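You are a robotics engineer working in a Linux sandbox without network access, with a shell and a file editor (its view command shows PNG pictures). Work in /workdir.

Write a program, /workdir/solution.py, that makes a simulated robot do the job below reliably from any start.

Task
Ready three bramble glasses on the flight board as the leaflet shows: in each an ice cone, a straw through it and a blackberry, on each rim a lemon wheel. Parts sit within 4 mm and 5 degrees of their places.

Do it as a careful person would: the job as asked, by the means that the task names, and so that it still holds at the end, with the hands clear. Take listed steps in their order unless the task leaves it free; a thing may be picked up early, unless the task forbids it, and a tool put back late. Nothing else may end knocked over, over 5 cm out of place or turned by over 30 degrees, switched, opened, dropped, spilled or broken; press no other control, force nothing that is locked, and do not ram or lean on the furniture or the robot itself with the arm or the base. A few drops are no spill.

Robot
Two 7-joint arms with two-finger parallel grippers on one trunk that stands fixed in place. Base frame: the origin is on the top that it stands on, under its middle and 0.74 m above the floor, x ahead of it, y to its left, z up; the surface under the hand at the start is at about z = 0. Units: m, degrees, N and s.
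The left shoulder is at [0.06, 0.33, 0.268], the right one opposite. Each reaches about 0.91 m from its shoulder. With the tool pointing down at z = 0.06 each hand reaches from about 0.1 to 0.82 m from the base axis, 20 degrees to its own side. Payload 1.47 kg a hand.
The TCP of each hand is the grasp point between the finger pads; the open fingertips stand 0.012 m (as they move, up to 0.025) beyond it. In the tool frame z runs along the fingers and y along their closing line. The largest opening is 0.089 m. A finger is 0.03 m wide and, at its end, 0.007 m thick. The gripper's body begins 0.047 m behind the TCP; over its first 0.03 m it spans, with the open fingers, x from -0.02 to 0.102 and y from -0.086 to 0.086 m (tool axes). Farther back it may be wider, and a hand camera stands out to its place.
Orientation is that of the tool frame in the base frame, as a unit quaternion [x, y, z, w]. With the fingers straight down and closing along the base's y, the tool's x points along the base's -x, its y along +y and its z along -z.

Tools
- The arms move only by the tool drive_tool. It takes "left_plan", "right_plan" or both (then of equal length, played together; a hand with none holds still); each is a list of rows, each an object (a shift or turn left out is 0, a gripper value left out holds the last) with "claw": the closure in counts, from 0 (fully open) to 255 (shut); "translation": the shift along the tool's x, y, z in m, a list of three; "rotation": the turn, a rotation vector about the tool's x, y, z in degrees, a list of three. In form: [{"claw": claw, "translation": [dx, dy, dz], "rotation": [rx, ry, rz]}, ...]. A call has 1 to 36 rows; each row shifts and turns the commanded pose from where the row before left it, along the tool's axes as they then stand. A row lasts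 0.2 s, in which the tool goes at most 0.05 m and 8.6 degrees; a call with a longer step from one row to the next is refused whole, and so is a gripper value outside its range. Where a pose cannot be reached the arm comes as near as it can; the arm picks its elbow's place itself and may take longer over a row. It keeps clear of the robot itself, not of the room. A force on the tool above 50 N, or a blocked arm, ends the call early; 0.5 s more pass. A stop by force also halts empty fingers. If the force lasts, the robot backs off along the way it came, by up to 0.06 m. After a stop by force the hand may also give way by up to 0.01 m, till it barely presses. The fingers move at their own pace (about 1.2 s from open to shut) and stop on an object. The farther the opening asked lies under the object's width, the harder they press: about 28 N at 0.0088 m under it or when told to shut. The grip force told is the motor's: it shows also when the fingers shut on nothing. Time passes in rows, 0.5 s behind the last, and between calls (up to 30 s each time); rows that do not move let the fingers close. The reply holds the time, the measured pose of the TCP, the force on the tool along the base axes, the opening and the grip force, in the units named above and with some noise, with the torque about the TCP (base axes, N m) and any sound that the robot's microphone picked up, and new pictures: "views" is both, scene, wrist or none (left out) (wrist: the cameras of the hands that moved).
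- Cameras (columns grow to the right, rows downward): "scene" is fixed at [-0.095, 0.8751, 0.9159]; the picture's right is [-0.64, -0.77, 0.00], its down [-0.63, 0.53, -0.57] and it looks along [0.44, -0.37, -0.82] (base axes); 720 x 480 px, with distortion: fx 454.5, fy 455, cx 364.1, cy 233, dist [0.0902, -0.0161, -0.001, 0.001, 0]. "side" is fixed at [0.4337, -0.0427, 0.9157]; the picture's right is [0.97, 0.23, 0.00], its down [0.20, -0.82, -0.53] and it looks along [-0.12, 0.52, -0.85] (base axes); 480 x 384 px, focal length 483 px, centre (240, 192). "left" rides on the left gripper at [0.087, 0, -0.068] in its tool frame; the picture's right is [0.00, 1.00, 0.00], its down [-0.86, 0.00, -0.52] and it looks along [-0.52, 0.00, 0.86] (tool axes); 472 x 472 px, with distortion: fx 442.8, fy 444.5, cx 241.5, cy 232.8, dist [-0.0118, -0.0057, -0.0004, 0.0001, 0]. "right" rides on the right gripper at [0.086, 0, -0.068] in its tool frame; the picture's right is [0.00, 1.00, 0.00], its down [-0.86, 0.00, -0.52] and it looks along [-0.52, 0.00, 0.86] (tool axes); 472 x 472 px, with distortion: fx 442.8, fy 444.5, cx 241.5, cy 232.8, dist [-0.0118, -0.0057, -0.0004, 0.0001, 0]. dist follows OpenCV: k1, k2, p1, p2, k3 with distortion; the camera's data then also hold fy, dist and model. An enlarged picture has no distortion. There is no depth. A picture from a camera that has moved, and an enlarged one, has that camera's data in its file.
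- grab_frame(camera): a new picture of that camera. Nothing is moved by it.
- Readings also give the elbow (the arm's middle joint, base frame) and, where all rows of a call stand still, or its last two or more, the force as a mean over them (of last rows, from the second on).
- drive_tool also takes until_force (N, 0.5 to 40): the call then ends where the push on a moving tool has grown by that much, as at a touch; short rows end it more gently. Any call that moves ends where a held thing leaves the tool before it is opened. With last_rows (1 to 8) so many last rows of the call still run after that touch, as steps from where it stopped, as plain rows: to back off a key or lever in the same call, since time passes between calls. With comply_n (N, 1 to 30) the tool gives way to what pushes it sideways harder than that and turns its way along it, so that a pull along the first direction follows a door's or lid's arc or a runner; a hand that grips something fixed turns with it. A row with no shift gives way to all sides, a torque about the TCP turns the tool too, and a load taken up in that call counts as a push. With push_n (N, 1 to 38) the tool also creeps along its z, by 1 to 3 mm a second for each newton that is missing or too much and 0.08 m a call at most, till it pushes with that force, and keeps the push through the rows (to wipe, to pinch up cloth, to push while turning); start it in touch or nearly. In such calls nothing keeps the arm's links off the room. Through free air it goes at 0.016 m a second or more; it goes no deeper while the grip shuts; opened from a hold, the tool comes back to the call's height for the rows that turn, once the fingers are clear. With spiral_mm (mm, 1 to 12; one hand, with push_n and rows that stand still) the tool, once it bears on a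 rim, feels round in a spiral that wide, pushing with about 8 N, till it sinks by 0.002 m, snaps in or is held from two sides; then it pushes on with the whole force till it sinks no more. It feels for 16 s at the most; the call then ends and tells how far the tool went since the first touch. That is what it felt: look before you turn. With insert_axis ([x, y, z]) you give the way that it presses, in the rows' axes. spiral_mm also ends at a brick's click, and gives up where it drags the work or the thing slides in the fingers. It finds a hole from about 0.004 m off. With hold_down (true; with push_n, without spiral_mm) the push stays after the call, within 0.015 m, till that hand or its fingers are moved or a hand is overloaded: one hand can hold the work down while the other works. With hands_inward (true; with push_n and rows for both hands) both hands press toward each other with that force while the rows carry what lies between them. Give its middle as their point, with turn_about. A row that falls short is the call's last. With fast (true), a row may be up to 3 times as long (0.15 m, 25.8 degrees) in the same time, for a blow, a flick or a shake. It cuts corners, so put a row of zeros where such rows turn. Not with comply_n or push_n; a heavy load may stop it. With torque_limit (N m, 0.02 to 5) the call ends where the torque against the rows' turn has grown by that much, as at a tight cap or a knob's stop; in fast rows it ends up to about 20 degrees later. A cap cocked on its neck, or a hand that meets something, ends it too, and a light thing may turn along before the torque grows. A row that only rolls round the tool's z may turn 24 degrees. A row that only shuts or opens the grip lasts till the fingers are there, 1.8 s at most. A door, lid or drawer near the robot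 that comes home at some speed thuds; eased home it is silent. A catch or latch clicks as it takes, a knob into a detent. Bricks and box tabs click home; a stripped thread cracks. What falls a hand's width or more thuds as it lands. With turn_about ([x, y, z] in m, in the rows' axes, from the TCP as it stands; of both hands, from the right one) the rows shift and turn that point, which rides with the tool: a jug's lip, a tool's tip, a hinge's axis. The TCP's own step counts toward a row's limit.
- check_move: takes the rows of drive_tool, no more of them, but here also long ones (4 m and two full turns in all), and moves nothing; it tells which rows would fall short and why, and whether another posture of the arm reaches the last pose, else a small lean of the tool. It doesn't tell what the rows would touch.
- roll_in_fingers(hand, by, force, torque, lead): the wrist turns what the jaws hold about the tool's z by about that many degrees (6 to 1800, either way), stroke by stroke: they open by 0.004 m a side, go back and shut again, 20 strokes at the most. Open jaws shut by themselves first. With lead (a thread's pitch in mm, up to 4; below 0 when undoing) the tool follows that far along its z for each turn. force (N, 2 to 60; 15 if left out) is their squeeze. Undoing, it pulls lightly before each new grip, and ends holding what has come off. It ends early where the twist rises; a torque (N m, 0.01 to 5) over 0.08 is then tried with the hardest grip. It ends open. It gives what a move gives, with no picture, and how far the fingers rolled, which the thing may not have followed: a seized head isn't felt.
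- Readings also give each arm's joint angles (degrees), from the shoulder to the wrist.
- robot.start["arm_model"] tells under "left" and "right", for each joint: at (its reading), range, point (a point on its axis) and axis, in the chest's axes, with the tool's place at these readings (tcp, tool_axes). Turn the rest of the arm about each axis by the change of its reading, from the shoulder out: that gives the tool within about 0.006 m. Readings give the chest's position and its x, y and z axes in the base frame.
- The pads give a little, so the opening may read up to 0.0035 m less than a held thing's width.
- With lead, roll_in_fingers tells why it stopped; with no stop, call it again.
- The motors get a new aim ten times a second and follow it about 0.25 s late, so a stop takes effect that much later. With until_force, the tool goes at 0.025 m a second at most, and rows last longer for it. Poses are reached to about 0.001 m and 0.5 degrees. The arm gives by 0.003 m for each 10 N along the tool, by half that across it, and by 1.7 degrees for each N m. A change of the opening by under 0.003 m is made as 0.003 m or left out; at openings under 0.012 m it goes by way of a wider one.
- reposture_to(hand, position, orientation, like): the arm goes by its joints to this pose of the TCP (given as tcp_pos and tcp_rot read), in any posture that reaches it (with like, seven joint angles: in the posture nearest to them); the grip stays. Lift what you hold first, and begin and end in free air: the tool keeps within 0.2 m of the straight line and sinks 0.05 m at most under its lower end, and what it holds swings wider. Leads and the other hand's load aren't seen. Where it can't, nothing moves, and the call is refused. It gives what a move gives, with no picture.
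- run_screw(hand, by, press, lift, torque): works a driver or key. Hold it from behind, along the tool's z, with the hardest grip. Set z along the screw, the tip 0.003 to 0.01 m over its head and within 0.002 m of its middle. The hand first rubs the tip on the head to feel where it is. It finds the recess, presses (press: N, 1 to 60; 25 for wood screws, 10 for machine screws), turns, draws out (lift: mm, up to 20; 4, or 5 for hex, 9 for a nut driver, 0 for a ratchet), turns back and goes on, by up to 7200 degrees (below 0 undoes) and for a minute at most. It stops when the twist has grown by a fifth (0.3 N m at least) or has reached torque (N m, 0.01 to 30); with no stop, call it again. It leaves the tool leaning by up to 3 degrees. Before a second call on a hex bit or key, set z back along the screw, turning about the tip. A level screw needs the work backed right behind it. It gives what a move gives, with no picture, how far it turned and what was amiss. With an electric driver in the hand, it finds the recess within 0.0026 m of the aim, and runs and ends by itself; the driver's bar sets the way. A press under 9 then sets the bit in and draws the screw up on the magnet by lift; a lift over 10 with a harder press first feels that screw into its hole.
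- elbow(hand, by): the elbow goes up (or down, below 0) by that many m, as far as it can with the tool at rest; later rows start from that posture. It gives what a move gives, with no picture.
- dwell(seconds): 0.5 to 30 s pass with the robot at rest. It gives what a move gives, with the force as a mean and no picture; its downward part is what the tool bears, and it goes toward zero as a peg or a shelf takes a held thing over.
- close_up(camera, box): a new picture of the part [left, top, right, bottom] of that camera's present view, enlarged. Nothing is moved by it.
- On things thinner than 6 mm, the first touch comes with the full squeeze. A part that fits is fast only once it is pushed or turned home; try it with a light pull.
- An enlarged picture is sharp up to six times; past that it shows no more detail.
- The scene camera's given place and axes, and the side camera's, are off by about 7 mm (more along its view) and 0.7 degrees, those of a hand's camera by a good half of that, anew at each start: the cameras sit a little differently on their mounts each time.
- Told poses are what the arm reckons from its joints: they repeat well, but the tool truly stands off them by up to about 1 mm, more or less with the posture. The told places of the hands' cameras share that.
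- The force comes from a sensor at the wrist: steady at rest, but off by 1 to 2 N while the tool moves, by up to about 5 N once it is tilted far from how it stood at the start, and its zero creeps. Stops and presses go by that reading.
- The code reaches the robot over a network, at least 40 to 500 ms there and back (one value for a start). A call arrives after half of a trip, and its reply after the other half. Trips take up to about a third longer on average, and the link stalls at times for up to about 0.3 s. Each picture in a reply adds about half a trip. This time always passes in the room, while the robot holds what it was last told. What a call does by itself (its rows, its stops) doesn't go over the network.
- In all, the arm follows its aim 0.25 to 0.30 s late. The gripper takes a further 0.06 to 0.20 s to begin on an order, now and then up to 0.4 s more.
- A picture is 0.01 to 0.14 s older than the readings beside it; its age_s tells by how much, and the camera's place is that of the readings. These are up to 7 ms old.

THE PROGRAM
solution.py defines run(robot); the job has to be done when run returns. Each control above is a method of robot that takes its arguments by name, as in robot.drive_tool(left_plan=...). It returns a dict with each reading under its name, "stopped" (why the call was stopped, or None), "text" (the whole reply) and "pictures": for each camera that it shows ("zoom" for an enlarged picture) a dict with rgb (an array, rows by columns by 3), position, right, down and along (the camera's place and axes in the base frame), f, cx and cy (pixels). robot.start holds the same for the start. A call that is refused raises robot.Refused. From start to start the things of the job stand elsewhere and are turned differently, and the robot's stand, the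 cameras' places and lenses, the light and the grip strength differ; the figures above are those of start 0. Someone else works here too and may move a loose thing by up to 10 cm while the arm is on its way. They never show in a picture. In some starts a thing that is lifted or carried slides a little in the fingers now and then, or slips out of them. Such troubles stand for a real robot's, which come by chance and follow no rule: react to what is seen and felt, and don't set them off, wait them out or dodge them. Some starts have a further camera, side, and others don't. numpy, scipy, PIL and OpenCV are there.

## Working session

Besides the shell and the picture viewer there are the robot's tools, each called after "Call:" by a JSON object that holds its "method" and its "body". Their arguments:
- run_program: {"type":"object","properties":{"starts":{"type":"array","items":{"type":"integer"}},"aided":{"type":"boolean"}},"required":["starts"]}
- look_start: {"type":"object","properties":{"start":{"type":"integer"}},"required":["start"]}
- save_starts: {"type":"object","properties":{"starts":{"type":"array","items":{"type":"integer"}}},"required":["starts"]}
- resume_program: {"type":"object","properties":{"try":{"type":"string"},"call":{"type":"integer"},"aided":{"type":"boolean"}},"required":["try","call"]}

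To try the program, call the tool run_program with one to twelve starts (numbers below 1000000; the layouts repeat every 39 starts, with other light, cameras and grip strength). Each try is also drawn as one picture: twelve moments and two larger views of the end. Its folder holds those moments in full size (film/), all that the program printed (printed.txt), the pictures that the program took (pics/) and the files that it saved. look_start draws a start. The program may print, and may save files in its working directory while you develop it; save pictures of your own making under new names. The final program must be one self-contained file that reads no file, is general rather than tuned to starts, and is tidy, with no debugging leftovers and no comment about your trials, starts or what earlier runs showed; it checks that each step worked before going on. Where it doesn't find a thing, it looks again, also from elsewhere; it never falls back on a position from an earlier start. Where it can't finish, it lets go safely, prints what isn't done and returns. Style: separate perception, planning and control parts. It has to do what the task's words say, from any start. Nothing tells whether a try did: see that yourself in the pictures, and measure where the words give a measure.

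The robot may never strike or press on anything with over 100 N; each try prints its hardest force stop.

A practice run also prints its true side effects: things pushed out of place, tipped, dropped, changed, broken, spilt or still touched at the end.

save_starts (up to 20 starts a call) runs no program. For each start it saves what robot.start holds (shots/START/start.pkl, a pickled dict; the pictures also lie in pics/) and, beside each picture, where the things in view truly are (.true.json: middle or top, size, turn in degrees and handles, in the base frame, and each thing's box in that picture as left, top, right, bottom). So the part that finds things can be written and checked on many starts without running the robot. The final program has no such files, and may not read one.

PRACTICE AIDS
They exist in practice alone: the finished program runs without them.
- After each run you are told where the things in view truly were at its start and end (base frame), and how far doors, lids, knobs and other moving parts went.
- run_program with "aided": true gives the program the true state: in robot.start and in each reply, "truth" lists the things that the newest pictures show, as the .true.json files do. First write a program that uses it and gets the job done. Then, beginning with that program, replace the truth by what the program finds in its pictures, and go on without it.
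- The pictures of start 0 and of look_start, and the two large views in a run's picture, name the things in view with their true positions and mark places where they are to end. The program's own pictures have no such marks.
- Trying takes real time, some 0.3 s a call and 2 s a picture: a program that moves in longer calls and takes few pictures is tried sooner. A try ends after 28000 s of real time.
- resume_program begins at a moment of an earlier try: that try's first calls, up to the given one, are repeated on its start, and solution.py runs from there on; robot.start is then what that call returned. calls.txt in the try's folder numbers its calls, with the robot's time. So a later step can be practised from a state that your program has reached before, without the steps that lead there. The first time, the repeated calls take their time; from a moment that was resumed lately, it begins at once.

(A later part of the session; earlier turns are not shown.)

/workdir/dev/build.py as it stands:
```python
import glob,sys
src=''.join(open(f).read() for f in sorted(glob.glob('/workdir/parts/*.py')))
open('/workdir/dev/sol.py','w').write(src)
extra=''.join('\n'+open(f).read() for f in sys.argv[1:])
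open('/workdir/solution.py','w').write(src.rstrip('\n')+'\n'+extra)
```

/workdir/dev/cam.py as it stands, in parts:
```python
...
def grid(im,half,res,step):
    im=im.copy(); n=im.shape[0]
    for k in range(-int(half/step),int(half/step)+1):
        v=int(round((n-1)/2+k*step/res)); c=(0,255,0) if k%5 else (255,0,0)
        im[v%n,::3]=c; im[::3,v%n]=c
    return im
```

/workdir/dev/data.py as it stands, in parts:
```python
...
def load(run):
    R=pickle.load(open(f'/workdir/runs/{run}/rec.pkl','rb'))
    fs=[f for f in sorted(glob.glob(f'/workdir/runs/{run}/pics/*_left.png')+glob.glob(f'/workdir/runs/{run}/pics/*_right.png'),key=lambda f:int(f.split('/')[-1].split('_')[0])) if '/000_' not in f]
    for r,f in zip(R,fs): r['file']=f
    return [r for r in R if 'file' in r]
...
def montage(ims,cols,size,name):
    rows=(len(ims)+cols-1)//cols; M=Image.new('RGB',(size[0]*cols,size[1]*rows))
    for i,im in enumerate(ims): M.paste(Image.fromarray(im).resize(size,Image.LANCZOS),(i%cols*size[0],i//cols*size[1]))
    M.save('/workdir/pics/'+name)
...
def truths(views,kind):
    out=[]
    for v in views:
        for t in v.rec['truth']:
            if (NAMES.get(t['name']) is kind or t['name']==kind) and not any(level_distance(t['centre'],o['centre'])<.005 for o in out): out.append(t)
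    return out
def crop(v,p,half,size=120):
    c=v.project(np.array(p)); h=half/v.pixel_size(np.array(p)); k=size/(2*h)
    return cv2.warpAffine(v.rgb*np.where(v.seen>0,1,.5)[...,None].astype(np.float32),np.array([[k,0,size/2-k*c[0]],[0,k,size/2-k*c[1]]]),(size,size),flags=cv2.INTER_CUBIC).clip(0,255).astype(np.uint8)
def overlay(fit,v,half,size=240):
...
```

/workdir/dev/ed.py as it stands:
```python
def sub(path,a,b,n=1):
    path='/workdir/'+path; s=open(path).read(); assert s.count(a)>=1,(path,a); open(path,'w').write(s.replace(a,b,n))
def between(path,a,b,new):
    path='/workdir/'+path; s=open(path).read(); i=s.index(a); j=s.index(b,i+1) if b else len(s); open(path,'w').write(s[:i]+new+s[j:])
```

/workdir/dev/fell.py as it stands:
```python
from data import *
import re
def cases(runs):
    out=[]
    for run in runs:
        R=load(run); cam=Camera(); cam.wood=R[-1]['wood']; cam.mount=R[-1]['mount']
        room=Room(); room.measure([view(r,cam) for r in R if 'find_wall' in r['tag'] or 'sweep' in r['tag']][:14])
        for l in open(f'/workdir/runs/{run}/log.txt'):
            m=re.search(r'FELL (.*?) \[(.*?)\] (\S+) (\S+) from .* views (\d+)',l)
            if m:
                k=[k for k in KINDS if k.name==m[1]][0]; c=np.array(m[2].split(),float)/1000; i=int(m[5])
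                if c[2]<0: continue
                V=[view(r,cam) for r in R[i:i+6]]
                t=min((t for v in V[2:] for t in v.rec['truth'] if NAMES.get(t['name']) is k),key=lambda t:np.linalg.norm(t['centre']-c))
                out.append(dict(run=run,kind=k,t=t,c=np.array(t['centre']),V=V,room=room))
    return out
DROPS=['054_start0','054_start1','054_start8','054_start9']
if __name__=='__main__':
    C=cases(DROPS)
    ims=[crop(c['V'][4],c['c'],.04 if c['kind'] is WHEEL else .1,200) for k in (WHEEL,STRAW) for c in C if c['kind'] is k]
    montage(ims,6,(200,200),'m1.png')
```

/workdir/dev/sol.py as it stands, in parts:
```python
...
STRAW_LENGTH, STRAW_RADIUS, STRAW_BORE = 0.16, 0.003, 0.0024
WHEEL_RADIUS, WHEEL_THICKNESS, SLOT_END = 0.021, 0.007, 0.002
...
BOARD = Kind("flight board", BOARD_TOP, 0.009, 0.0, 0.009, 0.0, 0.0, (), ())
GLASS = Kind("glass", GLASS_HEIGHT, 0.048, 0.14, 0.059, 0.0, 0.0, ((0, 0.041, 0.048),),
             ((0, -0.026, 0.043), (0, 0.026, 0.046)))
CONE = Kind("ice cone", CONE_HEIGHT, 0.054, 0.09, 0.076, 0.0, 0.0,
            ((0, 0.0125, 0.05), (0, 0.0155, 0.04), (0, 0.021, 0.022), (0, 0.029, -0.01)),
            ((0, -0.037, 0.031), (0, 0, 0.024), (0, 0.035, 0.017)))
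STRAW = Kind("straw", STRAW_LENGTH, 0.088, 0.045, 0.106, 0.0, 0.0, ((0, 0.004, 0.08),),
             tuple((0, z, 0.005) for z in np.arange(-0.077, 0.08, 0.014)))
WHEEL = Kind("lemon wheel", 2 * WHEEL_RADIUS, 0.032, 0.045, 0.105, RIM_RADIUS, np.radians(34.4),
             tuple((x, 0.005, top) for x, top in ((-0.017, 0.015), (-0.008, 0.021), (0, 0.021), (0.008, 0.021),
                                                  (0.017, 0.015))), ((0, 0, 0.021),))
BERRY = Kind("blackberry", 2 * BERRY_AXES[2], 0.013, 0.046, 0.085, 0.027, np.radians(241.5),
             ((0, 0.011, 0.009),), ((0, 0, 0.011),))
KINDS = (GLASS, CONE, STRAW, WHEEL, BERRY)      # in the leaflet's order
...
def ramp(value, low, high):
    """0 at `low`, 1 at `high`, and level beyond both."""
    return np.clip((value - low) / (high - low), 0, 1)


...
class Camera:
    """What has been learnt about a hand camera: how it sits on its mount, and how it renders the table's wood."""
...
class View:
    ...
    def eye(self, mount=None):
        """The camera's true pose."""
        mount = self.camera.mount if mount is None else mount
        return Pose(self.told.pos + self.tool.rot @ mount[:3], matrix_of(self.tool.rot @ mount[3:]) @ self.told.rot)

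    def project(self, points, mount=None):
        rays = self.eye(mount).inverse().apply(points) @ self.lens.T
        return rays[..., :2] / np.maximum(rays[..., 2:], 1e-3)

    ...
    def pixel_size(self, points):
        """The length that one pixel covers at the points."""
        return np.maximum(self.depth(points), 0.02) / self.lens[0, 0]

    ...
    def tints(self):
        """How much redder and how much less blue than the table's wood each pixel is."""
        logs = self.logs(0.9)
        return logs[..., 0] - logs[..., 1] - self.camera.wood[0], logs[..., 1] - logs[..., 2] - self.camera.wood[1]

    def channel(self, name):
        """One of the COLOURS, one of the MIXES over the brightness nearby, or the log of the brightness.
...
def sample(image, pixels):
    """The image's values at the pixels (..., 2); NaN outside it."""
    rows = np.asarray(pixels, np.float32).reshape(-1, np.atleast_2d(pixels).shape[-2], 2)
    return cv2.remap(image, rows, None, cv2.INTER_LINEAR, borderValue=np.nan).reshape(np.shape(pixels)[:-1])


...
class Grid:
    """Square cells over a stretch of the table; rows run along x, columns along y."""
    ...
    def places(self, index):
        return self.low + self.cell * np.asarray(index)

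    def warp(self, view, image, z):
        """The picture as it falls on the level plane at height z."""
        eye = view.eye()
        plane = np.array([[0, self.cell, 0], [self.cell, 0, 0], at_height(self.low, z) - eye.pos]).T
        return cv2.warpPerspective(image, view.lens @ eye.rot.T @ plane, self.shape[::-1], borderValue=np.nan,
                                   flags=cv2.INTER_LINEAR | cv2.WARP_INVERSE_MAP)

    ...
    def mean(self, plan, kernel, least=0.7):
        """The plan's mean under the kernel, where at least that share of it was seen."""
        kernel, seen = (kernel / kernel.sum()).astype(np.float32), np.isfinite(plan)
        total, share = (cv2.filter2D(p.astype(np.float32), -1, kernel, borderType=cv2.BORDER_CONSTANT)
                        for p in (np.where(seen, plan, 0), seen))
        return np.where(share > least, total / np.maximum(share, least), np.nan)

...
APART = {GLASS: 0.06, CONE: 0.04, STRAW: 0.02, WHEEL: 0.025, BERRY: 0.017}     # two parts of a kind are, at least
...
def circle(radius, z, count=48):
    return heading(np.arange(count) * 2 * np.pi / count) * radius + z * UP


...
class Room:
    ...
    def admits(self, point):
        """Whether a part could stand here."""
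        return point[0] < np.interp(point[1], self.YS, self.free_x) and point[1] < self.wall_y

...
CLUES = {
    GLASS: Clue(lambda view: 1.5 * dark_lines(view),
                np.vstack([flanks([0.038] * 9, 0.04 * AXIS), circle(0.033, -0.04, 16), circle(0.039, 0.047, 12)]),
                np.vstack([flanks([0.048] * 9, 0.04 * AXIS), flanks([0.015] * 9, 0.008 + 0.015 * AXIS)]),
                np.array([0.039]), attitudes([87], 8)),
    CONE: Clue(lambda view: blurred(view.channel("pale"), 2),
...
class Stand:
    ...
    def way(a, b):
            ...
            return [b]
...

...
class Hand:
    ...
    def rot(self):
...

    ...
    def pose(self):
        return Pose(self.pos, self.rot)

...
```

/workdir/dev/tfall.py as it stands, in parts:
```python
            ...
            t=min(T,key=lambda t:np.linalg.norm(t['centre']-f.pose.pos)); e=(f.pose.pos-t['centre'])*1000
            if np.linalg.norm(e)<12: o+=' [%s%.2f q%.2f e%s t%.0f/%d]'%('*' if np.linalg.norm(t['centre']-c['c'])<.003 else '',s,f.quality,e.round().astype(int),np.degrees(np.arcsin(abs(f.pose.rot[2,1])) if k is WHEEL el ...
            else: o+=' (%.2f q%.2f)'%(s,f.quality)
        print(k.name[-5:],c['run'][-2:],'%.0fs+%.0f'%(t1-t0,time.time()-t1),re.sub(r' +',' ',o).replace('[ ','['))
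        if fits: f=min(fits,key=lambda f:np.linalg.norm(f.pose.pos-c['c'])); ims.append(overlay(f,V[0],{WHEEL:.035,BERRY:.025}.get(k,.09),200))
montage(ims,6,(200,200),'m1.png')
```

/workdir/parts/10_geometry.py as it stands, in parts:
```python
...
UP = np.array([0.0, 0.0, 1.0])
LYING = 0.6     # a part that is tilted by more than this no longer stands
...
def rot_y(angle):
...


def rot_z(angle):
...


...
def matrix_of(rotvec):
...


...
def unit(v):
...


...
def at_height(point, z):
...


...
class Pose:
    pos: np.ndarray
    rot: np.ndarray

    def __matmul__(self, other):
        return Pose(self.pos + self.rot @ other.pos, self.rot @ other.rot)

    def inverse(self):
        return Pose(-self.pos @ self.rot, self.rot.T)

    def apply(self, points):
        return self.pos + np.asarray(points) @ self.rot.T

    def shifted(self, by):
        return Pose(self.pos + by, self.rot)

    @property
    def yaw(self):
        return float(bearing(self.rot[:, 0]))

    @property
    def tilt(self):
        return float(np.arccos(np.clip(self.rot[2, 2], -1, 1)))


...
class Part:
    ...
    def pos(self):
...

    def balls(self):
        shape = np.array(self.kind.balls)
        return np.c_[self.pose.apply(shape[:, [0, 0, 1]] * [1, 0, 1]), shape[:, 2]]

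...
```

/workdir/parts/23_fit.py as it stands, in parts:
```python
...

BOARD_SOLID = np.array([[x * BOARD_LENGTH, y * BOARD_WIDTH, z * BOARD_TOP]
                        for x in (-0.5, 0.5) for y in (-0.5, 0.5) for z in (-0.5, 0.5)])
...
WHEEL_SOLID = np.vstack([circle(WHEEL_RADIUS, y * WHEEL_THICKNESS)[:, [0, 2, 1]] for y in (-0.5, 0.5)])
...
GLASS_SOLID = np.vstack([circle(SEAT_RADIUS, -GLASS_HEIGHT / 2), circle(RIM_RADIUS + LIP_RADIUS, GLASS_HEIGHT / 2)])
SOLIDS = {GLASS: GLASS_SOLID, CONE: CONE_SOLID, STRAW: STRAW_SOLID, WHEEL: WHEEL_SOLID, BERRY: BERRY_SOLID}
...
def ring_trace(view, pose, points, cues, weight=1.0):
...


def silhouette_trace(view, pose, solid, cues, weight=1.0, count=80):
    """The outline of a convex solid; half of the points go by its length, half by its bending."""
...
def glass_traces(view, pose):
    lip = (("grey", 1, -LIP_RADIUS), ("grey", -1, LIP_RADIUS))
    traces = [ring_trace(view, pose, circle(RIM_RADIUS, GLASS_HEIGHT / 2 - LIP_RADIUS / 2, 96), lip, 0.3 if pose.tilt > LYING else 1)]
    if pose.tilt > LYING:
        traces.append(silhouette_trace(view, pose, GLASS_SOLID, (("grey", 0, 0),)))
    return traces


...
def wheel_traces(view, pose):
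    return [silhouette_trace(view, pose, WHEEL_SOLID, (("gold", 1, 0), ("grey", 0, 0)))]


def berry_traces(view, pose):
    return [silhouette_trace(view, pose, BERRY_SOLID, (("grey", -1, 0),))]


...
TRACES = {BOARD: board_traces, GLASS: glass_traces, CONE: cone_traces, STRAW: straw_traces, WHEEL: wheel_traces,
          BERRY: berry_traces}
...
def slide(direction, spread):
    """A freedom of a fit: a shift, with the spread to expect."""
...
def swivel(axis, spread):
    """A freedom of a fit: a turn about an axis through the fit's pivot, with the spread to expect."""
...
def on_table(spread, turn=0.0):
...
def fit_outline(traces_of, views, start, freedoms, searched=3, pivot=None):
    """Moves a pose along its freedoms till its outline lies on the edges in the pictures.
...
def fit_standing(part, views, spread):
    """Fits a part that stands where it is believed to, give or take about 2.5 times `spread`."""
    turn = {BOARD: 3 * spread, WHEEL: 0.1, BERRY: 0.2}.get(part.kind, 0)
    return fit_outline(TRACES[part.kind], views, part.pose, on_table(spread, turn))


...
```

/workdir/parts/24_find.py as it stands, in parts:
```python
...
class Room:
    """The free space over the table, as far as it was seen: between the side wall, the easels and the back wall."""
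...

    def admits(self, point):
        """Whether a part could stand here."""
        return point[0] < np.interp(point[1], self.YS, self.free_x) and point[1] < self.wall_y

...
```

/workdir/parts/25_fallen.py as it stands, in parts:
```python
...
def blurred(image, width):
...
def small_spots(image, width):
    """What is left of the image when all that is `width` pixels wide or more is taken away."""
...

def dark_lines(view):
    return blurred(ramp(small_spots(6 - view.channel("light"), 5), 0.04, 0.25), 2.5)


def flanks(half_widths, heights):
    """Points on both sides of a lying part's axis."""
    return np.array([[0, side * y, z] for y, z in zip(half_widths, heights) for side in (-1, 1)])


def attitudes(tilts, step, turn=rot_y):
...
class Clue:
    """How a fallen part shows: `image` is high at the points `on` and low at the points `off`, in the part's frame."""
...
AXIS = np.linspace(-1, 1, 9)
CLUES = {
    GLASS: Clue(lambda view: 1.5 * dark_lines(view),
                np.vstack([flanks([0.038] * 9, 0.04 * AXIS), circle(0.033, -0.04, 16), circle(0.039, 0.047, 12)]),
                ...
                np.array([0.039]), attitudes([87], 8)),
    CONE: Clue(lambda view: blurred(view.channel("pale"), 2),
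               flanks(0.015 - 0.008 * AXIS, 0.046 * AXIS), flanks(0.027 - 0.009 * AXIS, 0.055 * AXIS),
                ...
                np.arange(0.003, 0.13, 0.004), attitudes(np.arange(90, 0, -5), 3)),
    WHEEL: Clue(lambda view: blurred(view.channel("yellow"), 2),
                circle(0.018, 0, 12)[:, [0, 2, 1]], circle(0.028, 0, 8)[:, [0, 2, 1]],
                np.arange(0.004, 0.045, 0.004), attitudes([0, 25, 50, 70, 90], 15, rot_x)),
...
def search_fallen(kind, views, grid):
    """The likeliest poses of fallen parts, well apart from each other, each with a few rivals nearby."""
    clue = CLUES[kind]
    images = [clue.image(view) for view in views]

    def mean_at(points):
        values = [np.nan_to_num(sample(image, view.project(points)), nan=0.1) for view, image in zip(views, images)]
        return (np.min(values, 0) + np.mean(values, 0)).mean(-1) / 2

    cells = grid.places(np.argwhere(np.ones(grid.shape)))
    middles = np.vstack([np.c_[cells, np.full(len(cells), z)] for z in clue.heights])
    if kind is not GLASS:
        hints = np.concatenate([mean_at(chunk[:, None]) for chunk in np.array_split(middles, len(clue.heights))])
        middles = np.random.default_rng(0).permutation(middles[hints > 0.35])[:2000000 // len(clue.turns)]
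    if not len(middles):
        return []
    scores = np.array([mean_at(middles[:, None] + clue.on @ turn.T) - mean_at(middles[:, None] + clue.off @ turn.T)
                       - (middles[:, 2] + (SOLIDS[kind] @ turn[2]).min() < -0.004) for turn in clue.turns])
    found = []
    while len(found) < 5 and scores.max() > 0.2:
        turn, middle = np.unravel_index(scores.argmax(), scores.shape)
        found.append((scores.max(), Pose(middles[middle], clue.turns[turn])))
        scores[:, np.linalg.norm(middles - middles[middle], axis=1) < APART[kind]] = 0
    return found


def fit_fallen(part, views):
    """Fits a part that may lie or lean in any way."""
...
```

```bash
cd /workdir/dev && python3 - <<'E'
from fell import *
C=cases(DROPS); ims=[]
def g(v,im,c,h):
    w=copy.copy(v); w.rgb=np.repeat(np.nan_to_num(im).clip(0,1)[...,None]*255,3,2).astype(np.float32); return crop(w,c,h,150)
for c in [c for c in C if c['kind'] is WHEEL and 60<c['t']['tilt']<120][:4]:
    v=c['V'][2]; ims+= [crop(v,c['c'],.05,150),g(v,v.channel('yellow'),c['c'],.05)]
    r,w=v.tints(); p=v.project(c['c']+circle(.012,.003,12)); print(np.median(sample(r,p)),np.median(sample(w,p)))
for c in [c for c in C if c['kind'] is CONE and c['t']['tilt']>60][0:7:2]:
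    v=c['V'][2]; gr=np.nan_to_num(v.channel('light')); t=np.abs(gr-cv2.medianBlur(gr,5)); t=cv2.medianBlur((cv2.GaussianBlur(t,(0,0),1.5)*4000).clip(0,255).astype(np.uint8),15)/4000
    print(np.median(sample(t.astype(np.float32),v.project(c['c']+circle(.008,.0,12)))))
    ims+= [crop(v,c['c'],.12,150),g(v,v.channel('pale')*ramp(t,0.002,0.008),c['c'],.12)]
for c in [c for c in C if c['kind'] is GLASS and c['t']['tilt']>60][1:5]:
    v=c['V'][2]; ims+= [crop(v,c['c'],.09,150),g(v,CLUES[GLASS].image(v),c['c'],.09)]
montage(ims,8,(150,150),'m1.png')
E
```

```text
-0.13410440600069706 0.01742948367260394
-0.1524115539994091 -0.26586415668483826
-0.1523385546077043 0.1229274896578863
-0.32094656296772883 -0.37816053326590926
0.010267578
0.0072612297
0.001
0.005623291
```

View /workdir/pics/m1.png

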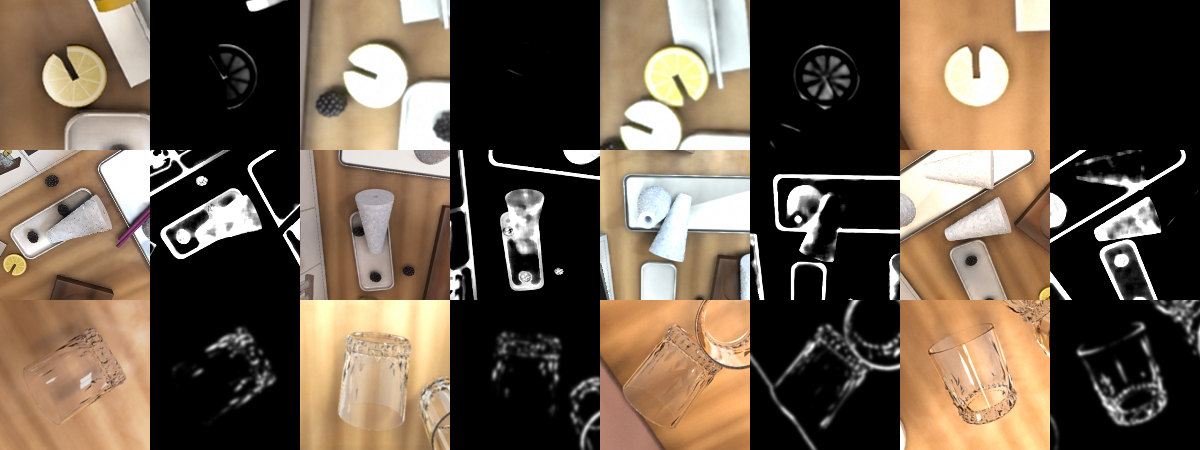

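```bash
cd /workdir && python3 - <<'E'
import sys; sys.path.insert(0,'/workdir/dev')
from ed import *
f='parts/25_fallen.py'
between(f,'def dark_lines(view):','def flanks','''def dark_lines(view):
    return blurred(ramp(small_spots(6 - view.channel("light"), 5), 0.02, 0.12), 3)


def yellow_or_glaring(view):
    return blurred(np.maximum(view.channel("yellow"), ramp(small_spots(view.channel("light"), 81), 0.08, 0.3)), 2)


''')
between(f,'    GLASS: Clue(','    CONE: Clue','''    GLASS: Clue(dark_lines, np.vstack([flanks([0.035] * 9, 0.03 * AXIS - 0.015), circle(0.031, -0.04, 16)]),
                np.vstack([flanks([0.048] * 9, 0.04 * AXIS), flanks([0.015] * 9, 0.012 + 0.015 * AXIS)]),
                np.array([0.039]), attitudes([87], 8)),
''')
sub(f,'''    WHEEL: Clue(lambda view: blurred(view.channel("yellow"), 2),
                circle(0.018, 0, 12)[:, [0, 2, 1]], circle(0.028, 0, 8)[:, [0, 2, 1]],''','''    WHEEL: Clue(yellow_or_glaring, circle(0.018, 0, 12)[:, [0, 2, 1]], circle(0.027, 0, 8)[:, [0, 2, 1]],''')
sub(f,"while len(found) < 5 and","while len(found) < 8 and")
sub(f,"hints > 0.35","hints > 0.3")
sub(f,"""    \"\"\"The likeliest poses of fallen parts, well apart from each other, each with a few rivals nearby.\"\"\"""","""    \"\"\"The likeliest poses of fallen parts, well apart from each other.\"\"\"""")
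open(f,'a').write('''

def with_slot(pose, views):
    """A wheel's pose, turned about its axis to where the pictures show the slot; and how plainly they do."""
    turns, contrast = rot_y(np.radians(np.arange(0.0, 360, 2))), 0
    for view in views:
        facing = unit(view.eye().pos - pose.pos) @ pose.rot[:, 1]
        strips = np.array([[[x, np.sign(facing) * WHEEL_THICKNESS / 2, -r] for r in np.linspace(0.003, 0.016, 10)]
                           for x in (-0.006, -0.0045, -0.001, 0.001, 0.0045, 0.006)])
        pixels = view.project(pose.apply(np.einsum("tij,srj->stri", turns, strips)))
        values = np.stack([sample(view.channel(name), pixels) for name in ("grey", "gold")], -1).reshape(3, 2, -1, 10, 2)
        left, middle, right = np.nan_to_num(values.mean(1))
        contrast += abs(facing) * np.minimum(*(np.linalg.norm(middle - side, axis=2).mean(1) for side in (left, right)))
    return Pose(pose.pos, pose.rot @ turns[np.argmax(contrast)]), np.max(contrast) / np.median(contrast)
''')
sub('parts/23_fit.py','silhouette_trace(view, pose, GLASS_SOLID, (("grey", 0, 0),))','silhouette_trace(view, pose, GLASS_SOLID * [0.96, 0.96, 1], (("grey", 0, 0),))')
sub('parts/23_fit.py','''    return [silhouette_trace(view, pose, WHEEL_SOLID, (("gold", 1, 0), ("grey", 0, 0)))]
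''','''    flat = abs(pose.rot[2, 1]) > LYING      # then its face may glare white
    return [silhouette_trace(view, pose, WHEEL_SOLID, (("gold", 0 if flat else 1, 0), ("grey", 0, 0)))]
''')
E
python3 dev/build.py && cd dev && python3 - <<'E'
import re
s=open('tfall.py').read()
s=s.replace("""        if fits: f=min""","""        if fits and k is WHEEL:
            f=min(fits,key=lambda f:np.linalg.norm(f.pose.pos-c['c'])); V=c['V'][4:6]; f=fit_fallen(Part(k,f.pose),V); p,pl=with_slot(f.pose,V); print('    close q%.2f'%f.quality,(1000*(p.pos-c['c'])).round(),'slot %.1f tilt %.0f'%(pl,np.degrees(p.tilt)))
            im=overlay(f,V[0],.035,200); a,b=(V[0].project(p.apply([[0,0,0],[0,0,-.02]]))-V[0].project(p.pos))*200/(2*.035/V[0].pixel_size(p.pos))+100; cv2.line(im,tuple(map(int,a)),tuple(map(int,b)),(255,0,0)); ims.append(im)
        elif fits: f=min""").replace("else: o+=' (%.2f q%.2f)'%(s,f.quality)","elif f.quality>.27: o+=' (%.2f q%.2f)'%(s,f.quality)").replace("if np.linalg.norm(e)<12: o+=","if np.linalg.norm(e)<12 and np.linalg.norm(t['centre']-c['c'])>.012: pass\n            elif np.linalg.norm(e)<12: o+=")
open('tfall.py','w').write(s)
E
python3 tfall.py 03
```

```text
glass t0 3s+2  [*0.37 q0.35 e[0 1 -1] t87/87]
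glass t1 3s+1  [*0.35 q0.30 e[1 0 1] t86/87]
glass t8 3s+1  [*0.25 q0.25 e[1 2 2] t86/87]
glass t9 2s+2  [*0.29 q0.24 e[-1 3 -3] t88/87]
glass t9 2s+4  [*0.35 q0.37 e[1 0 -3] t88/87]
wheel t0 4s+2 
    close q0.13 [ 12. -14.  10.] slot 2.2 tilt 88
wheel t0 3s+2 
    close q0.08 [36. 16. 19.] slot 3.1 tilt 140
wheel t0 4s+3  [*0.60 q0.32 e[-1 0 2] t77/90]
    close q0.35 [-0.  0.  2.] slot 5.8 tilt 76
wheel t1 4s+3 
    close q0.11 [ -2. -19.   2.] slot 2.5 tilt 106
wheel t1 4s+3 
    close q0.06 [-9. 40. -4.] slot 1.9 tilt 104
wheel t1 4s+3 
    close q0.05 [-20.  16.  12.] slot 3.5 tilt 90
wheel t8 3s+2 
    close q0.12 [112.  39. -21.] slot inf tilt 131
wheel t8 3s+2 
    close q0.06 [ 60. -15.   7.] slot 3.1 tilt 49
wheel t8 3s+2 
    close q0.12 [ 47. -62.   5.] slot 9.7 tilt 116
wheel t9 3s+2 
    close q0.15 [  8. -24.  -3.] slot 2.7 tilt 88
wheel t9 3s+3  [*0.67 q0.35 e[0 -1 -1] t76/90]
    close q0.27 [ 0.  0. -0.] slot 5.2 tilt 80
wheel t9 3s+3 
    close q0.25 [ -2. -20.  -5.] slot 2.0 tilt 75/workdir/dev/sol.py:961: RuntimeWarning: divide by zero encountered in scalar divide
  return Pose(pose.pos, pose.rot @ turns[np.argmax(contrast)]), np.max(contrast) / np.median(contrast)
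```

View /workdir/pics/m1.png

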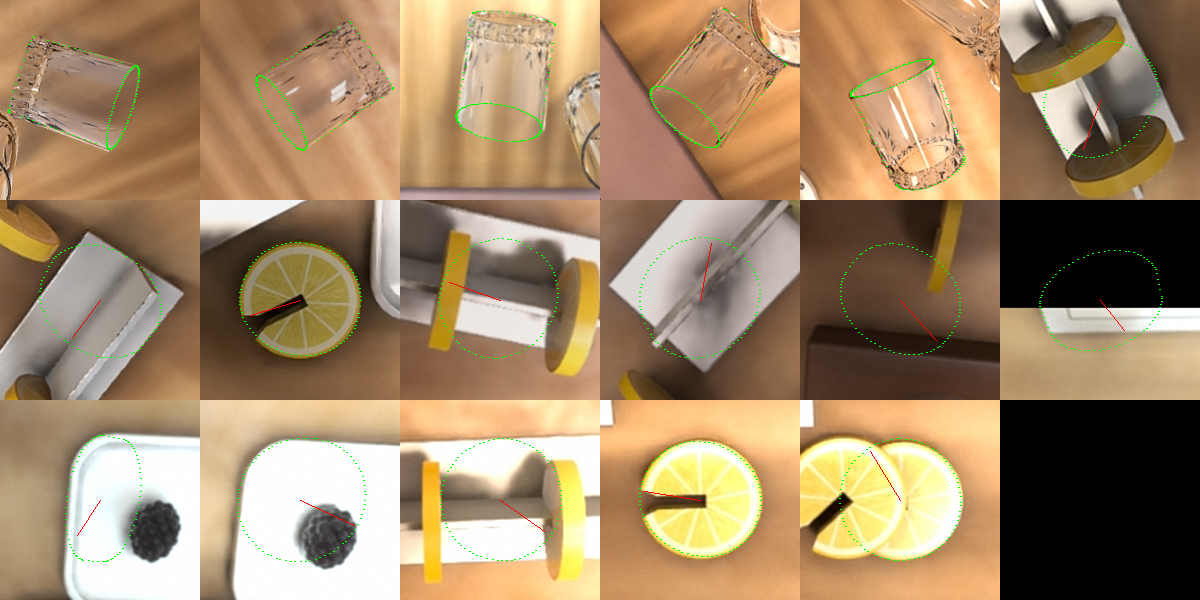

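```bash
cd /workdir && cat > parts/25_fallen.py <<'E'
# ======================================================================================
# Perception: parts that have fallen
# ======================================================================================

def blurred(image, width):
    return np.where(np.isfinite(image), cv2.GaussianBlur(np.nan_to_num(image), (0, 0), width), np.nan)


def spots_in(image, width):
    """What is left of the image when all that is `width` pixels wide or more is taken away."""
    return image - cv2.morphologyEx(np.nan_to_num(image), cv2.MORPH_OPEN, np.ones((width, width), np.uint8))


def dark_spots(view, width, low, high):
    return ramp(spots_in(6 - view.channel("light"), width), low, high)


def flanks(half_widths, heights):
    """Points on both sides of a part's axis."""
    return np.array([[0, side * y, z] for y, z in np.broadcast(half_widths, heights) for side in (-1, 1)])


def on_wheel(radius, count, y=0.0):
    return circle(radius, y, count)[:, [1, 2, 0]]


def attitudes(tilts, step, turn=rot_y):
    return np.array([rot_z(yaw) @ turn(tilt) for tilt in np.radians(tilts)
                     for yaw in np.linspace(0, 2 * np.pi, int(360 / step * max(np.sin(tilt), 0.5)), False)])


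@dataclass(frozen=True)
class Clue:
    """How a fallen part shows: `image` is high at the points `on` and low at each set of points in `off`."""
    kind: Kind
    image: callable
    on: np.ndarray
    off: tuple
    heights: tuple      # that its middle may have
    turns: np.ndarray   # that it may have


AXIS = np.linspace(-1, 1, 9)
CLUES = (
    Clue(GLASS, lambda view: blurred(dark_spots(view, 5, 0.02, 0.12), 3),
         np.vstack([flanks(0.035, 0.03 * AXIS - 0.015), circle(0.031, -0.04, 16)]),
         (np.vstack([flanks(0.048, 0.04 * AXIS), flanks(0.015, 0.012 + 0.015 * AXIS)]),), (0.039,), attitudes([87], 8)),
    Clue(CONE, lambda view: blurred(view.channel("pale"), 2), flanks(0.015 - 0.008 * AXIS, 0.046 * AXIS),
         (flanks(0.027 - 0.009 * AXIS, 0.055 * AXIS),), (0.02, 0.028, 0.036), attitudes([101], 8)),
    Clue(STRAW, lambda view: blurred(spots_in(view.channel("purple"), 17), 2), 0.078 * AXIS[:, None] * UP,
         (np.array([-0.09 * UP, 0.09 * UP]),), np.arange(0.003, 0.13, 0.004), attitudes(np.arange(90, 0, -5), 3)),
    Clue(WHEEL, lambda view: blurred(view.channel("yellow"), 2), on_wheel(0.018, 12), (on_wheel(0.028, 8),),
         np.arange(0.012, 0.045, 0.004), attitudes([0, 20, 40], 15, rot_x)),
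    Clue(WHEEL, lambda view: blurred(ramp(spots_in(view.channel("light"), 81), 0.0, 0.3), 1.5),
         np.vstack([on_wheel(0.017, 9, 0.003), on_wheel(0.009, 5, 0.003)]),
         (on_wheel(0.026, 12), [0, 0.003, -0.01] + 0.006 * AXIS[::2, None] * UP), (0.004, 0.009), attitudes([90], 10, rot_x)),
    Clue(BERRY, lambda view: blurred(dark_spots(view, 45, 0.3, 1.2), 1.5), circle(0.006, 0, 8), (circle(0.015, 0, 12),),
         np.arange(0.008, 0.036, 0.004), attitudes([0], 60)))

# How a part can rest on the bare table: which of its axes has what angle to the vertical, and its middle's height.
RESTS = {GLASS: ((2, 87, 0.0385),), CONE: ((2, 99.8, 0.0191),), STRAW: ((2, 90, STRAW_RADIUS),), BERRY: ((2, 0, 0.0085),),
         WHEEL: ((1, 0, WHEEL_THICKNESS / 2), (1, 90, WHEEL_RADIUS))}
FALLEN_QUALITY = {GLASS: 0.22, CONE: 0.38, STRAW: 0.5, WHEEL: 0.3, BERRY: 0.45}


def search_fallen(clue, views, grid):
    """The poses that suit the clue best, well apart from each other."""
    images = [clue.image(view) for view in views]

    def mean_at(points):
        values = [np.nan_to_num(sample(image, view.project(points)), nan=0.1) for view, image in zip(views, images)]
        return (np.min(values, 0) + np.mean(values, 0)).mean(-1) / 2

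    def score(turn):
        on, *off = (mean_at(middles[:, None] + points @ turn.T) for points in (clue.on, *clue.off))
        return on - np.max(off, 0) - (middles[:, 2] + (SOLIDS[clue.kind] @ turn[2]).min() < -0.004)

    cells = grid.places(np.argwhere(np.ones(grid.shape)))
    layers = [np.c_[cells, np.full(len(cells), z)] for z in clue.heights]
    core = circle(np.abs(clue.on[:, :2]).max() / 2, 0, 4)
    middles = np.vstack([layer[mean_at(layer[:, None] + core) > 0.3 * (clue.kind is not GLASS) - 0.01] for layer in layers])
    middles = np.random.default_rng(0).permutation(middles)[:2000000 // len(clue.turns)]
    scores, found = np.array([score(turn) for turn in clue.turns]) if len(middles) else np.zeros(1), []
    while len(found) < 8 and scores.max() > 0.15:
        turn, middle = np.unravel_index(scores.argmax(), scores.shape)
        found.append(Pose(middles[middle], clue.turns[turn]))
        scores[:, np.linalg.norm(middles - middles[middle], axis=1) < APART[clue.kind]] = 0
    return found


def fit_fallen(part, views):
    """Fits a part that may lie or lean in any way. A rest on the bare table is preferred if it fits as well."""
    kind, pose = part.kind, part.pose
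    for share in (1, 0.5):
        turn = share * {STRAW: 0.03, WHEEL: 0.15, BERRY: 0.5}.get(kind, 0.07)
        swivels = [swivel(axis, turn) for axis in pose.rot.T[{WHEEL: [0, 2], BERRY: [2]}.get(kind, [0, 1])]]
        best = fit_outline(TRACES[kind], views, pose, on_table(0.002 * share) + [slide(UP, 0.003 * share)] + swivels, 5)
        pose = best.pose
    for index, angle, height in RESTS[kind]:
        axis = pose.rot[:, index]
        change = np.arccos(np.clip(axis[2], -1, 1)) - np.radians(angle if axis[2] > -0.7 else 180)
        if abs(change) < 0.4 and abs(pose.pos[2] - height) < 0.007:
            rest = Pose(at_height(pose.pos, height), matrix_of(change * unit(np.cross(axis, UP) + 1e-9)) @ pose.rot)
            fit = fit_standing(Part(kind, rest), views, 0.001)
            best = fit if fit.quality > 0.85 * best.quality else best
    return best


def find_fallen(kind, views, grid, room):
    """The parts of one kind that seem to lie or lean on the grid, the plainest first."""
    fits = [fit_fallen(Part(kind, pose), views) for clue in CLUES if clue.kind is kind
            for pose in search_fallen(clue, views, grid) if room.admits(pose.pos)]
    return [Part(kind, fit.pose) for fit in sorted(fits, key=lambda fit: -fit.quality)
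            if fit.quality > 0.8 * FALLEN_QUALITY[kind] and fit.shown > 0.5]


def with_slot(pose, views):
    """A wheel's pose, turned about its axis to where the pictures show the slot."""
    turns, contrast = rot_y(np.radians(np.arange(0.0, 360, 2))), 0
    for view in views:
        facing = unit(view.eye().pos - pose.pos) @ pose.rot[:, 1]
        strips = np.array([[[x, np.sign(facing) * WHEEL_THICKNESS / 2, -r] for r in np.linspace(0.003, 0.016, 10)]
                           for x in (-0.0045, -0.003, -0.0015, 0.0015, 0.003, 0.0045)])
        pixels = view.project(pose.apply(np.einsum("tij,srj->stri", turns, strips)))
        values = np.stack([sample(view.channel(name), pixels) for name in ("grey", "gold")], -1).reshape(3, 2, -1, 10, 2)
        left, middle, right = np.nan_to_num(values.mean(1))
        contrast += abs(facing) * np.minimum(*(np.linalg.norm(middle - side, axis=2).mean(1) for side in (left, right)))
    return Pose(pose.pos, pose.rot @ turns[np.argmax(contrast)])
E
python3 - <<'E'
import sys; sys.path.insert(0,'/workdir/dev')
from ed import *
sub('parts/23_fit.py','''    turn = {BOARD: 3 * spread, WHEEL: 0.1, BERRY: 0.2}.get(part.kind, 0)
''','''    turn = {BOARD: 3 * spread, WHEEL: 0.1, BERRY: 0.2}.get(part.kind, 0.03 * part.lying)
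''')
sub('parts/10_geometry.py','''    def balls(self):
''','''    @property
    def lying(self):
        return abs(self.pose.rot[2, 1]) > np.sin(LYING) if self.kind is WHEEL else self.pose.tilt > LYING

    def balls(self):
''')
sub('parts/23_fit.py','''    flat = abs(pose.rot[2, 1]) > LYING      # then its face may glare white
    return [silhouette_trace(view, pose, WHEEL_SOLID, (("gold", 0 if flat else 1, 0), ("grey", 0, 0)))]
''','''    colour = ("grey", 1, 0) if Part(WHEEL, pose).lying else ("gold", 1, 0)      # its face may glare white
    return [silhouette_trace(view, pose, WHEEL_SOLID, (colour, ("grey", 0, 0)))]
''')
E
python3 dev/build.py && cat > dev/tfall.py <<'E'
from fell import *
import time
C=cases(DROPS); ims=[]
for k in [KINDS[int(i)] for i in sys.argv[1]]:
    for c in C:
        if c['kind'] is not k or (k in(CONE,GLASS) and c['t']['tilt']<20): continue
        V=c['V'][2:4]; t0=time.time(); g=Grid(c['c'][:2]-.2,c['c'][:2]+.2,.004)
        F=find_fallen(k,V,g,c['room']); T=truths(c['V'],k); o=''; V=c['V'][4:6]; got=None
        for p in F:
            t=min(T,key=lambda t:np.linalg.norm(t['centre']-p.pos)); d=np.linalg.norm(p.pos-t['centre']); q0=fit_standing(p,c['V'][2:4],.0003).quality
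            if d>.012: f=fit_fallen(p,V); o+=' (%.2f>%.2f sh%.1f)'%(q0,f.quality,f.shown)
            elif np.linalg.norm(t['centre']-c['c'])<.003 and not got:
                got=f=fit_fallen(p,V); pose=with_slot(f.pose,V) if k is WHEEL else f.pose
                o+=' [%.2f>%.2f e%s t%.0f/%d]'%(q0,f.quality,((pose.pos-t['centre'])*1000).round().astype(int),np.degrees(pose.tilt),t['tilt'])
                im=overlay(f,V[0],{WHEEL:.035,BERRY:.025}.get(k,.09),150)
                if k is WHEEL: a,b=(V[0].project(pose.apply([[0,0,0],[0,0,-.02]]))-V[0].project(pose.pos))*150/(2*.035/V[0].pixel_size(pose.pos))+75; cv2.line(im,tuple(map(int,a)),tuple(map(int,b)),(255,0,0))
                ims.append(im)
        print(k.name[-5:],c['run'][-1:],'%.0fs'%(time.time()-t0),re.sub(r' +',' ',o).replace('[ ','['),'' if got else 'MISSED')
montage(ims,6,(150,150),'m1.png')
E
cd dev; (OMP_NUM_THREADS=1 python3 tfall.py 0124 > /tmp/o1.txt &); sleep 5; OMP_NUM_THREADS=1 python3 tfall.py 3; sleep 45; cat /tmp/o1.txt; OMP_NUM_THREADS=1 python3 tfall.py 3 >/dev/null
```

```text
wheel 0 6s  [0.43>0.44 e[0 0 0] t5/0] (0.10>0.34 sh0.1) 
wheel 0 7s  [0.42>0.50 e[0 0 0] t0/0] 
wheel 0 4s  [0.52>0.52 e[0 1 2] t74/90] 
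wheel 1 4s  [0.48>0.48 e[0 -1 0] t12/0] 
wheel 1 5s  [0.35>0.37 e[1 -1 0] t164/152] 
wheel 1 6s  [0.38>0.29 e[0 0 -4] t169/0] 
wheel 8 4s  [0.45>0.47 e[0 0 0] t2/0] 
wheel 8 4s  (0.26>0.22 sh1.0) (0.25>0.00 sh0.0) MISSED
wheel 8 2s  MISSED
wheel 9 5s  [0.34>0.40 e[0 0 -4] t2/0] (0.25>0.38 sh0.5) (0.26>0.25 sh1.0) 
wheel 9 6s  [0.54>0.52 e[1 0 1] t78/90] (0.27>0.22 sh0.5) 
wheel 9 6s  [0.41>0.40 e[0 0 2] t76/90] (0.28>0.18 sh1.0) 
```

View /workdir/pics/m1.png

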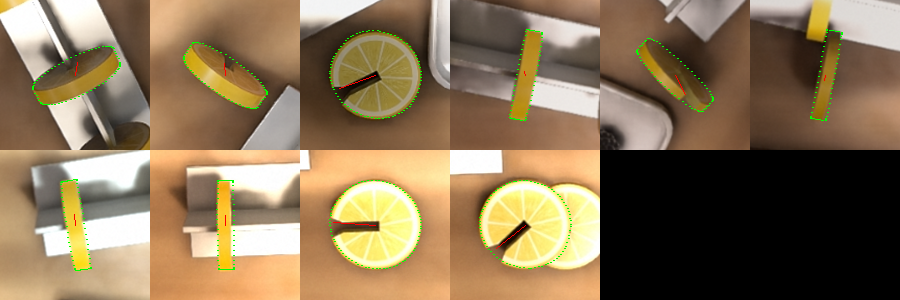

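```bash
cd /workdir && cat /tmp/o1.txt; python3 - <<'E'
import sys; sys.path.insert(0,'/workdir/dev')
from ed import *
between('parts/23_fit.py','''    colour = ("grey", 1, 0) if Part(WHEEL''','def berry_traces','''    if Part(WHEEL, pose).lying:     # its face may glare white, and its rind is lost in the shade
        face = on_wheel(WHEEL_RADIUS - 0.0005, 64, np.sign(pose.rot[2, 1]) * WHEEL_THICKNESS / 2)
        return [ring_trace(view, pose, face, (("grey", 1, 0),))]
    return [silhouette_trace(view, pose, WHEEL_SOLID, (("gold", 1, 0), ("grey", 0, 0)))]


''')
s='''def on_wheel(radius, count, y=0.0):
    return circle(radius, y, count)[:, [1, 2, 0]]


'''
sub('parts/25_fallen.py',s,'')
sub('parts/23_fit.py','BOARD_SOLID = ',s+'BOARD_SOLID = ')
E
python3 dev/build.py; cd dev; python3 - <<'E'
from fell import *
for c in cases(DROPS):
    if c['kind'] is WHEEL and 60<c['t']['tilt']<120:
        V=c['V'][2:4]; g=Grid(c['c'][:2]-.2,c['c'][:2]+.2,.004); print(c['run'],c['c'],c['t']['tilt'],end=' ')
        for i,p in enumerate(search_fallen(CLUES[4],V,g)):
            if np.linalg.norm(p.pos-c['c'])<.02:
                f=fit_fallen(Part(WHEEL,p),V); g=fit_fallen(Part(WHEEL,f.pose),c['V'][4:6]); print(i,(p.pos-c['c'])*1000,'q%.2f %.2f'%(f.quality,g.quality),(g.pose.pos-c['c'])*1000,np.degrees(np.arccos(g.pose.rot[2,1])).round(),end='')
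        print()
E
```

```text
glass 0 11s  [0.35>0.28 e[1 0 -1] t87/87] (0.19>0.10 sh0.2) 
glass 1 7s  [0.30>0.26 e[1 0 -1] t87/87] 
glass 8 7s  [0.22>0.24 e[1 2 -1] t87/87] 
glass 9 7s  [0.21>0.22 e[0 1 1] t87/87] 
glass 9 9s  [0.38>0.23 e[2 1 -1] t87/87] 
 cone 0 4s  MISSED
 cone 1 5s  [0.46>0.47 e[1 0 0] t100/100] 
 cone 1 4s  [0.46>0.46 e[0 0 1] t106/104] 
 cone 8 7s  [0.57>0.53 e[1 0 3] t106/105] (0.33>0.47 sh0.2) 
 cone 8 4s  MISSED
 cone 9 5s  [0.54>0.50 e[0 1 0] t100/100] 
 cone 9 6s  [0.58>0.56 e[0 0 3] t101/100] 
straw 0 7s  [0.57>0.59 e[0 -4 1] t4/3] 
straw 0 8s  [0.62>0.65 e[-1 0 0] t90/90] (0.44>0.45 sh1.0) (0.41>0.43 sh1.0) 
straw 0 10s  [0.64>0.65 e[0 0 1] t89/90] (0.45>0.43 sh1.0) (0.46>0.43 sh1.0) (0.44>0.32 sh1.0) (0.44>0.44 sh1.0) 
straw 1 10s  [0.42>0.27 e[0 -4 0] t7/5] (0.40>0.64 sh0.4) 
straw 1 10s  [0.62>0.61 e[0 0 0] t89/90] (0.48>0.41 sh1.0) (0.46>0.42 sh1.0) (0.44>0.40 sh1.0) (0.41>0.43 sh1.0) 
straw 1 8s  [0.68>0.71 e[0 0 -1] t33/33] (0.48>0.40 sh1.0) 
berry 0 1s  [0.62>0.53 e[0 1 1] t0/62] (0.43>0.34 sh1.0) 
berry 1 1s  [0.73>0.67 e[0 0 0] t0/0] 
berry 1 1s  [0.68>0.63 e[0 0 1] t0/62] 
berry 8 1s  [0.58>0.64 e[0 0 1] t0/118] 
berry 8 1s  [0.56>0.47 e[0 0 1] t0/118] (0.41>0.27 sh1.0) 
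berry 9 1s  [0.70>0.73 e[0 0 1] t0/0] 
berry 9 1s  [0.55>0.61 e[1 0 1] t0/62] 
054_start0 [0.43 0.55 0.  ] 90 0 [0. 0. 0.] q0.81 0.75 [-0.09  0.24 -0.5 ] 0.0
054_start8 [0.39 0.09 0.01] 77 
054_start8 [0.4  0.13 0.01] 88 
054_start9 [0.33 0.06 0.  ] 90 0 [ 0. -0.  1.] q0.71 0.70 [ 1.04 -0.28  0.5 ] 0.0
054_start9 [0.34 0.08 0.01] 90 1 [ 4. -4.  1.] q0.69 0.53 [-0.11  0.31 -4.5 ] 0.0
```

```bash
cd /workdir/dev; python3 - <<'E'
from fell import *
ims=[]
def g(v,im,c,h):
    w=copy.copy(v); w.rgb=np.repeat(np.nan_to_num(im).clip(0,1)[...,None]*255,3,2).astype(np.float32); return crop(w,c,h,200)
for c in cases(DROPS[2:3]):
    if c['kind'] is WHEEL and 60<c['t']['tilt']<120:
        V=c['V'][2:4]; gr=Grid(c['c'][:2]-.2,c['c'][:2]+.2,.004)
        print([((p.pos-c['c'])*1000).round().tolist() for p in search_fallen(CLUES[4],V,gr)])
        for v in V: ims+=[crop(v,c['c'],.06,200),g(v,CLUES[4].image(v),c['c'],.06)]
montage(ims,4,(200,200),'m1.png')
E
```

```text
[[64.0, -28.0, -4.0], [128.0, 148.0, 1.0], [148.0, 92.0, -4.0], [152.0, -116.0, -4.0], [148.0, 32.0, -4.0], [144.0, 120.0, -4.0], [152.0, 64.0, -4.0], [152.0, -64.0, -4.0]]
[[48.0, -64.0, 2.0], [112.0, 140.0, 2.0], [132.0, 76.0, -3.0], [132.0, 48.0, 2.0], [136.0, -68.0, -3.0], [132.0, 0.0, 2.0], [136.0, -124.0, -3.0], [128.0, 104.0, 2.0]]
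```

View /workdir/pics/m1.png

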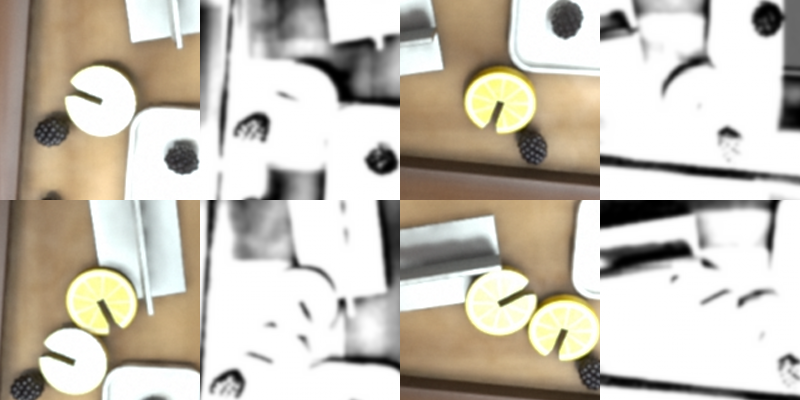

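```bash
cd /workdir && python3 - <<'E'
import sys; sys.path.insert(0,'/workdir/dev')
from ed import *
f='parts/25_fallen.py'
sub(f,'''blurred(ramp(spots_in(view.channel("light"), 81), 0.0, 0.3), 1.5)''','''blurred(ramp(view.channel("light") - np.nanmedian(view.channel("light")), -0.2, 0.5), 1.5)''')
sub(f,'def search_fallen(clue, views, grid):','def search_fallen(clue, views, cells):')
sub(f,'''    cells = grid.places(np.argwhere(np.ones(grid.shape)))
''','')
sub(f,'''    fits = [fit_fallen(Part(kind, pose), views) for clue in CLUES if clue.kind is kind
            for pose in search_fallen(clue, views, grid) if room.admits(pose.pos)]
''','''    cells = grid.places(np.argwhere(np.ones(grid.shape)))
    fits = [fit_fallen(Part(kind, pose), views) for clue in CLUES if clue.kind is kind
            for pose in search_fallen(clue, views, cells[room.admits(cells.T)])]
''')
sub('parts/24_find.py','''        return point[0] < np.interp(point[1], self.YS, self.free_x) and point[1] < self.wall_y''','''        return (point[0] < np.interp(point[1], self.YS, self.free_x) + leeway) & (point[1] < self.wall_y)''')
sub('parts/24_find.py','def admits(self, point):','def admits(self, point, leeway=0.0):')
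sub(f,'room.admits(cells.T)','room.admits(cells.T, 0.02)')
E
python3 dev/build.py; cd dev; OMP_NUM_THREADS=1 python3 tfall.py 3 | grep -v "t[0-9]*/0\]  *$"; python3 - <<'E'
from fell import *
R=load('052_start3'); cam=Camera(); cam.wood=R[-1]['wood']; cam.mount=R[-1]['mount']; ims=[]
for run in ('052_start3','052_start34','054_start9','054_start0'):
    R=load(run); cam.wood=R[-1]['wood']; cam.mount=R[-1]['mount']
    views=[view(r,cam) for r in R if 'find_wall' in r['tag'] or 'sweep' in r['tag']][:14]
    plans=np.array([Room.PLAN.warp(v,v.channel('wood'),0) for v in views])
    ims.append(np.repeat((np.nan_to_num(plans).max(0)>.5)[::-1,::-1,None]*255,3,2).astype(np.uint8))
montage(ims,2,(460,150),'m1.png')
E
```

```text
wheel 0 4s  [0.43>0.44 e[0 0 0] t5/0] (0.37>0.32 sh1.0) (0.30>0.31 sh1.0) (0.26>0.18 sh0.6) (0.25>0.23 sh1.0) 
wheel 0 4s  [0.42>0.50 e[0 0 0] t0/0] (0.38>0.42 sh0.8) (0.34>0.30 sh1.0) (0.24>0.25 sh1.0) (0.23>0.18 sh1.0) 
wheel 0 3s  [0.81>0.75 e[0 0 0] t90/90] (0.36>0.25 sh1.0) (0.31>0.28 sh1.0) 
wheel 1 4s  [0.48>0.48 e[0 -1 0] t12/0] (0.42>0.30 sh1.0) (0.26>0.38 sh1.0) 
wheel 1 3s  [0.35>0.37 e[1 -1 0] t164/152] (0.33>0.31 sh1.0) (0.32>0.33 sh1.0) 
wheel 1 4s  [0.38>0.29 e[0 0 -4] t169/0] (0.37>0.33 sh0.8) (0.31>0.22 sh1.0) 
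wheel 8 4s  [0.70>0.68 e[0 1 2] t76/77] (0.35>0.28 sh1.0) (0.32>0.00 sh0.0) (0.33>0.27 sh1.0) 
wheel 8 3s  [0.61>0.65 e[0 0 0] t85/88] (0.31>0.27 sh1.0) (0.30>0.31 sh1.0) 
wheel 9 3s  (0.37>0.33 sh1.0) (0.34>0.33 sh1.0) [0.34>0.40 e[0 0 -4] t2/0] (0.34>0.42 sh0.5) 
wheel 9 4s  [0.71>0.70 e[1 0 0] t90/90] (0.42>0.33 sh1.0) (0.34>0.38 sh0.7) 
wheel 9 4s  [0.69>0.53 e[0 0 -5] t90/90] (0.32>0.33 sh0.8) (0.30>0.27 sh1.0) (0.27>0.17 sh1.0) (0.27>0.16 sh0.4) 
```

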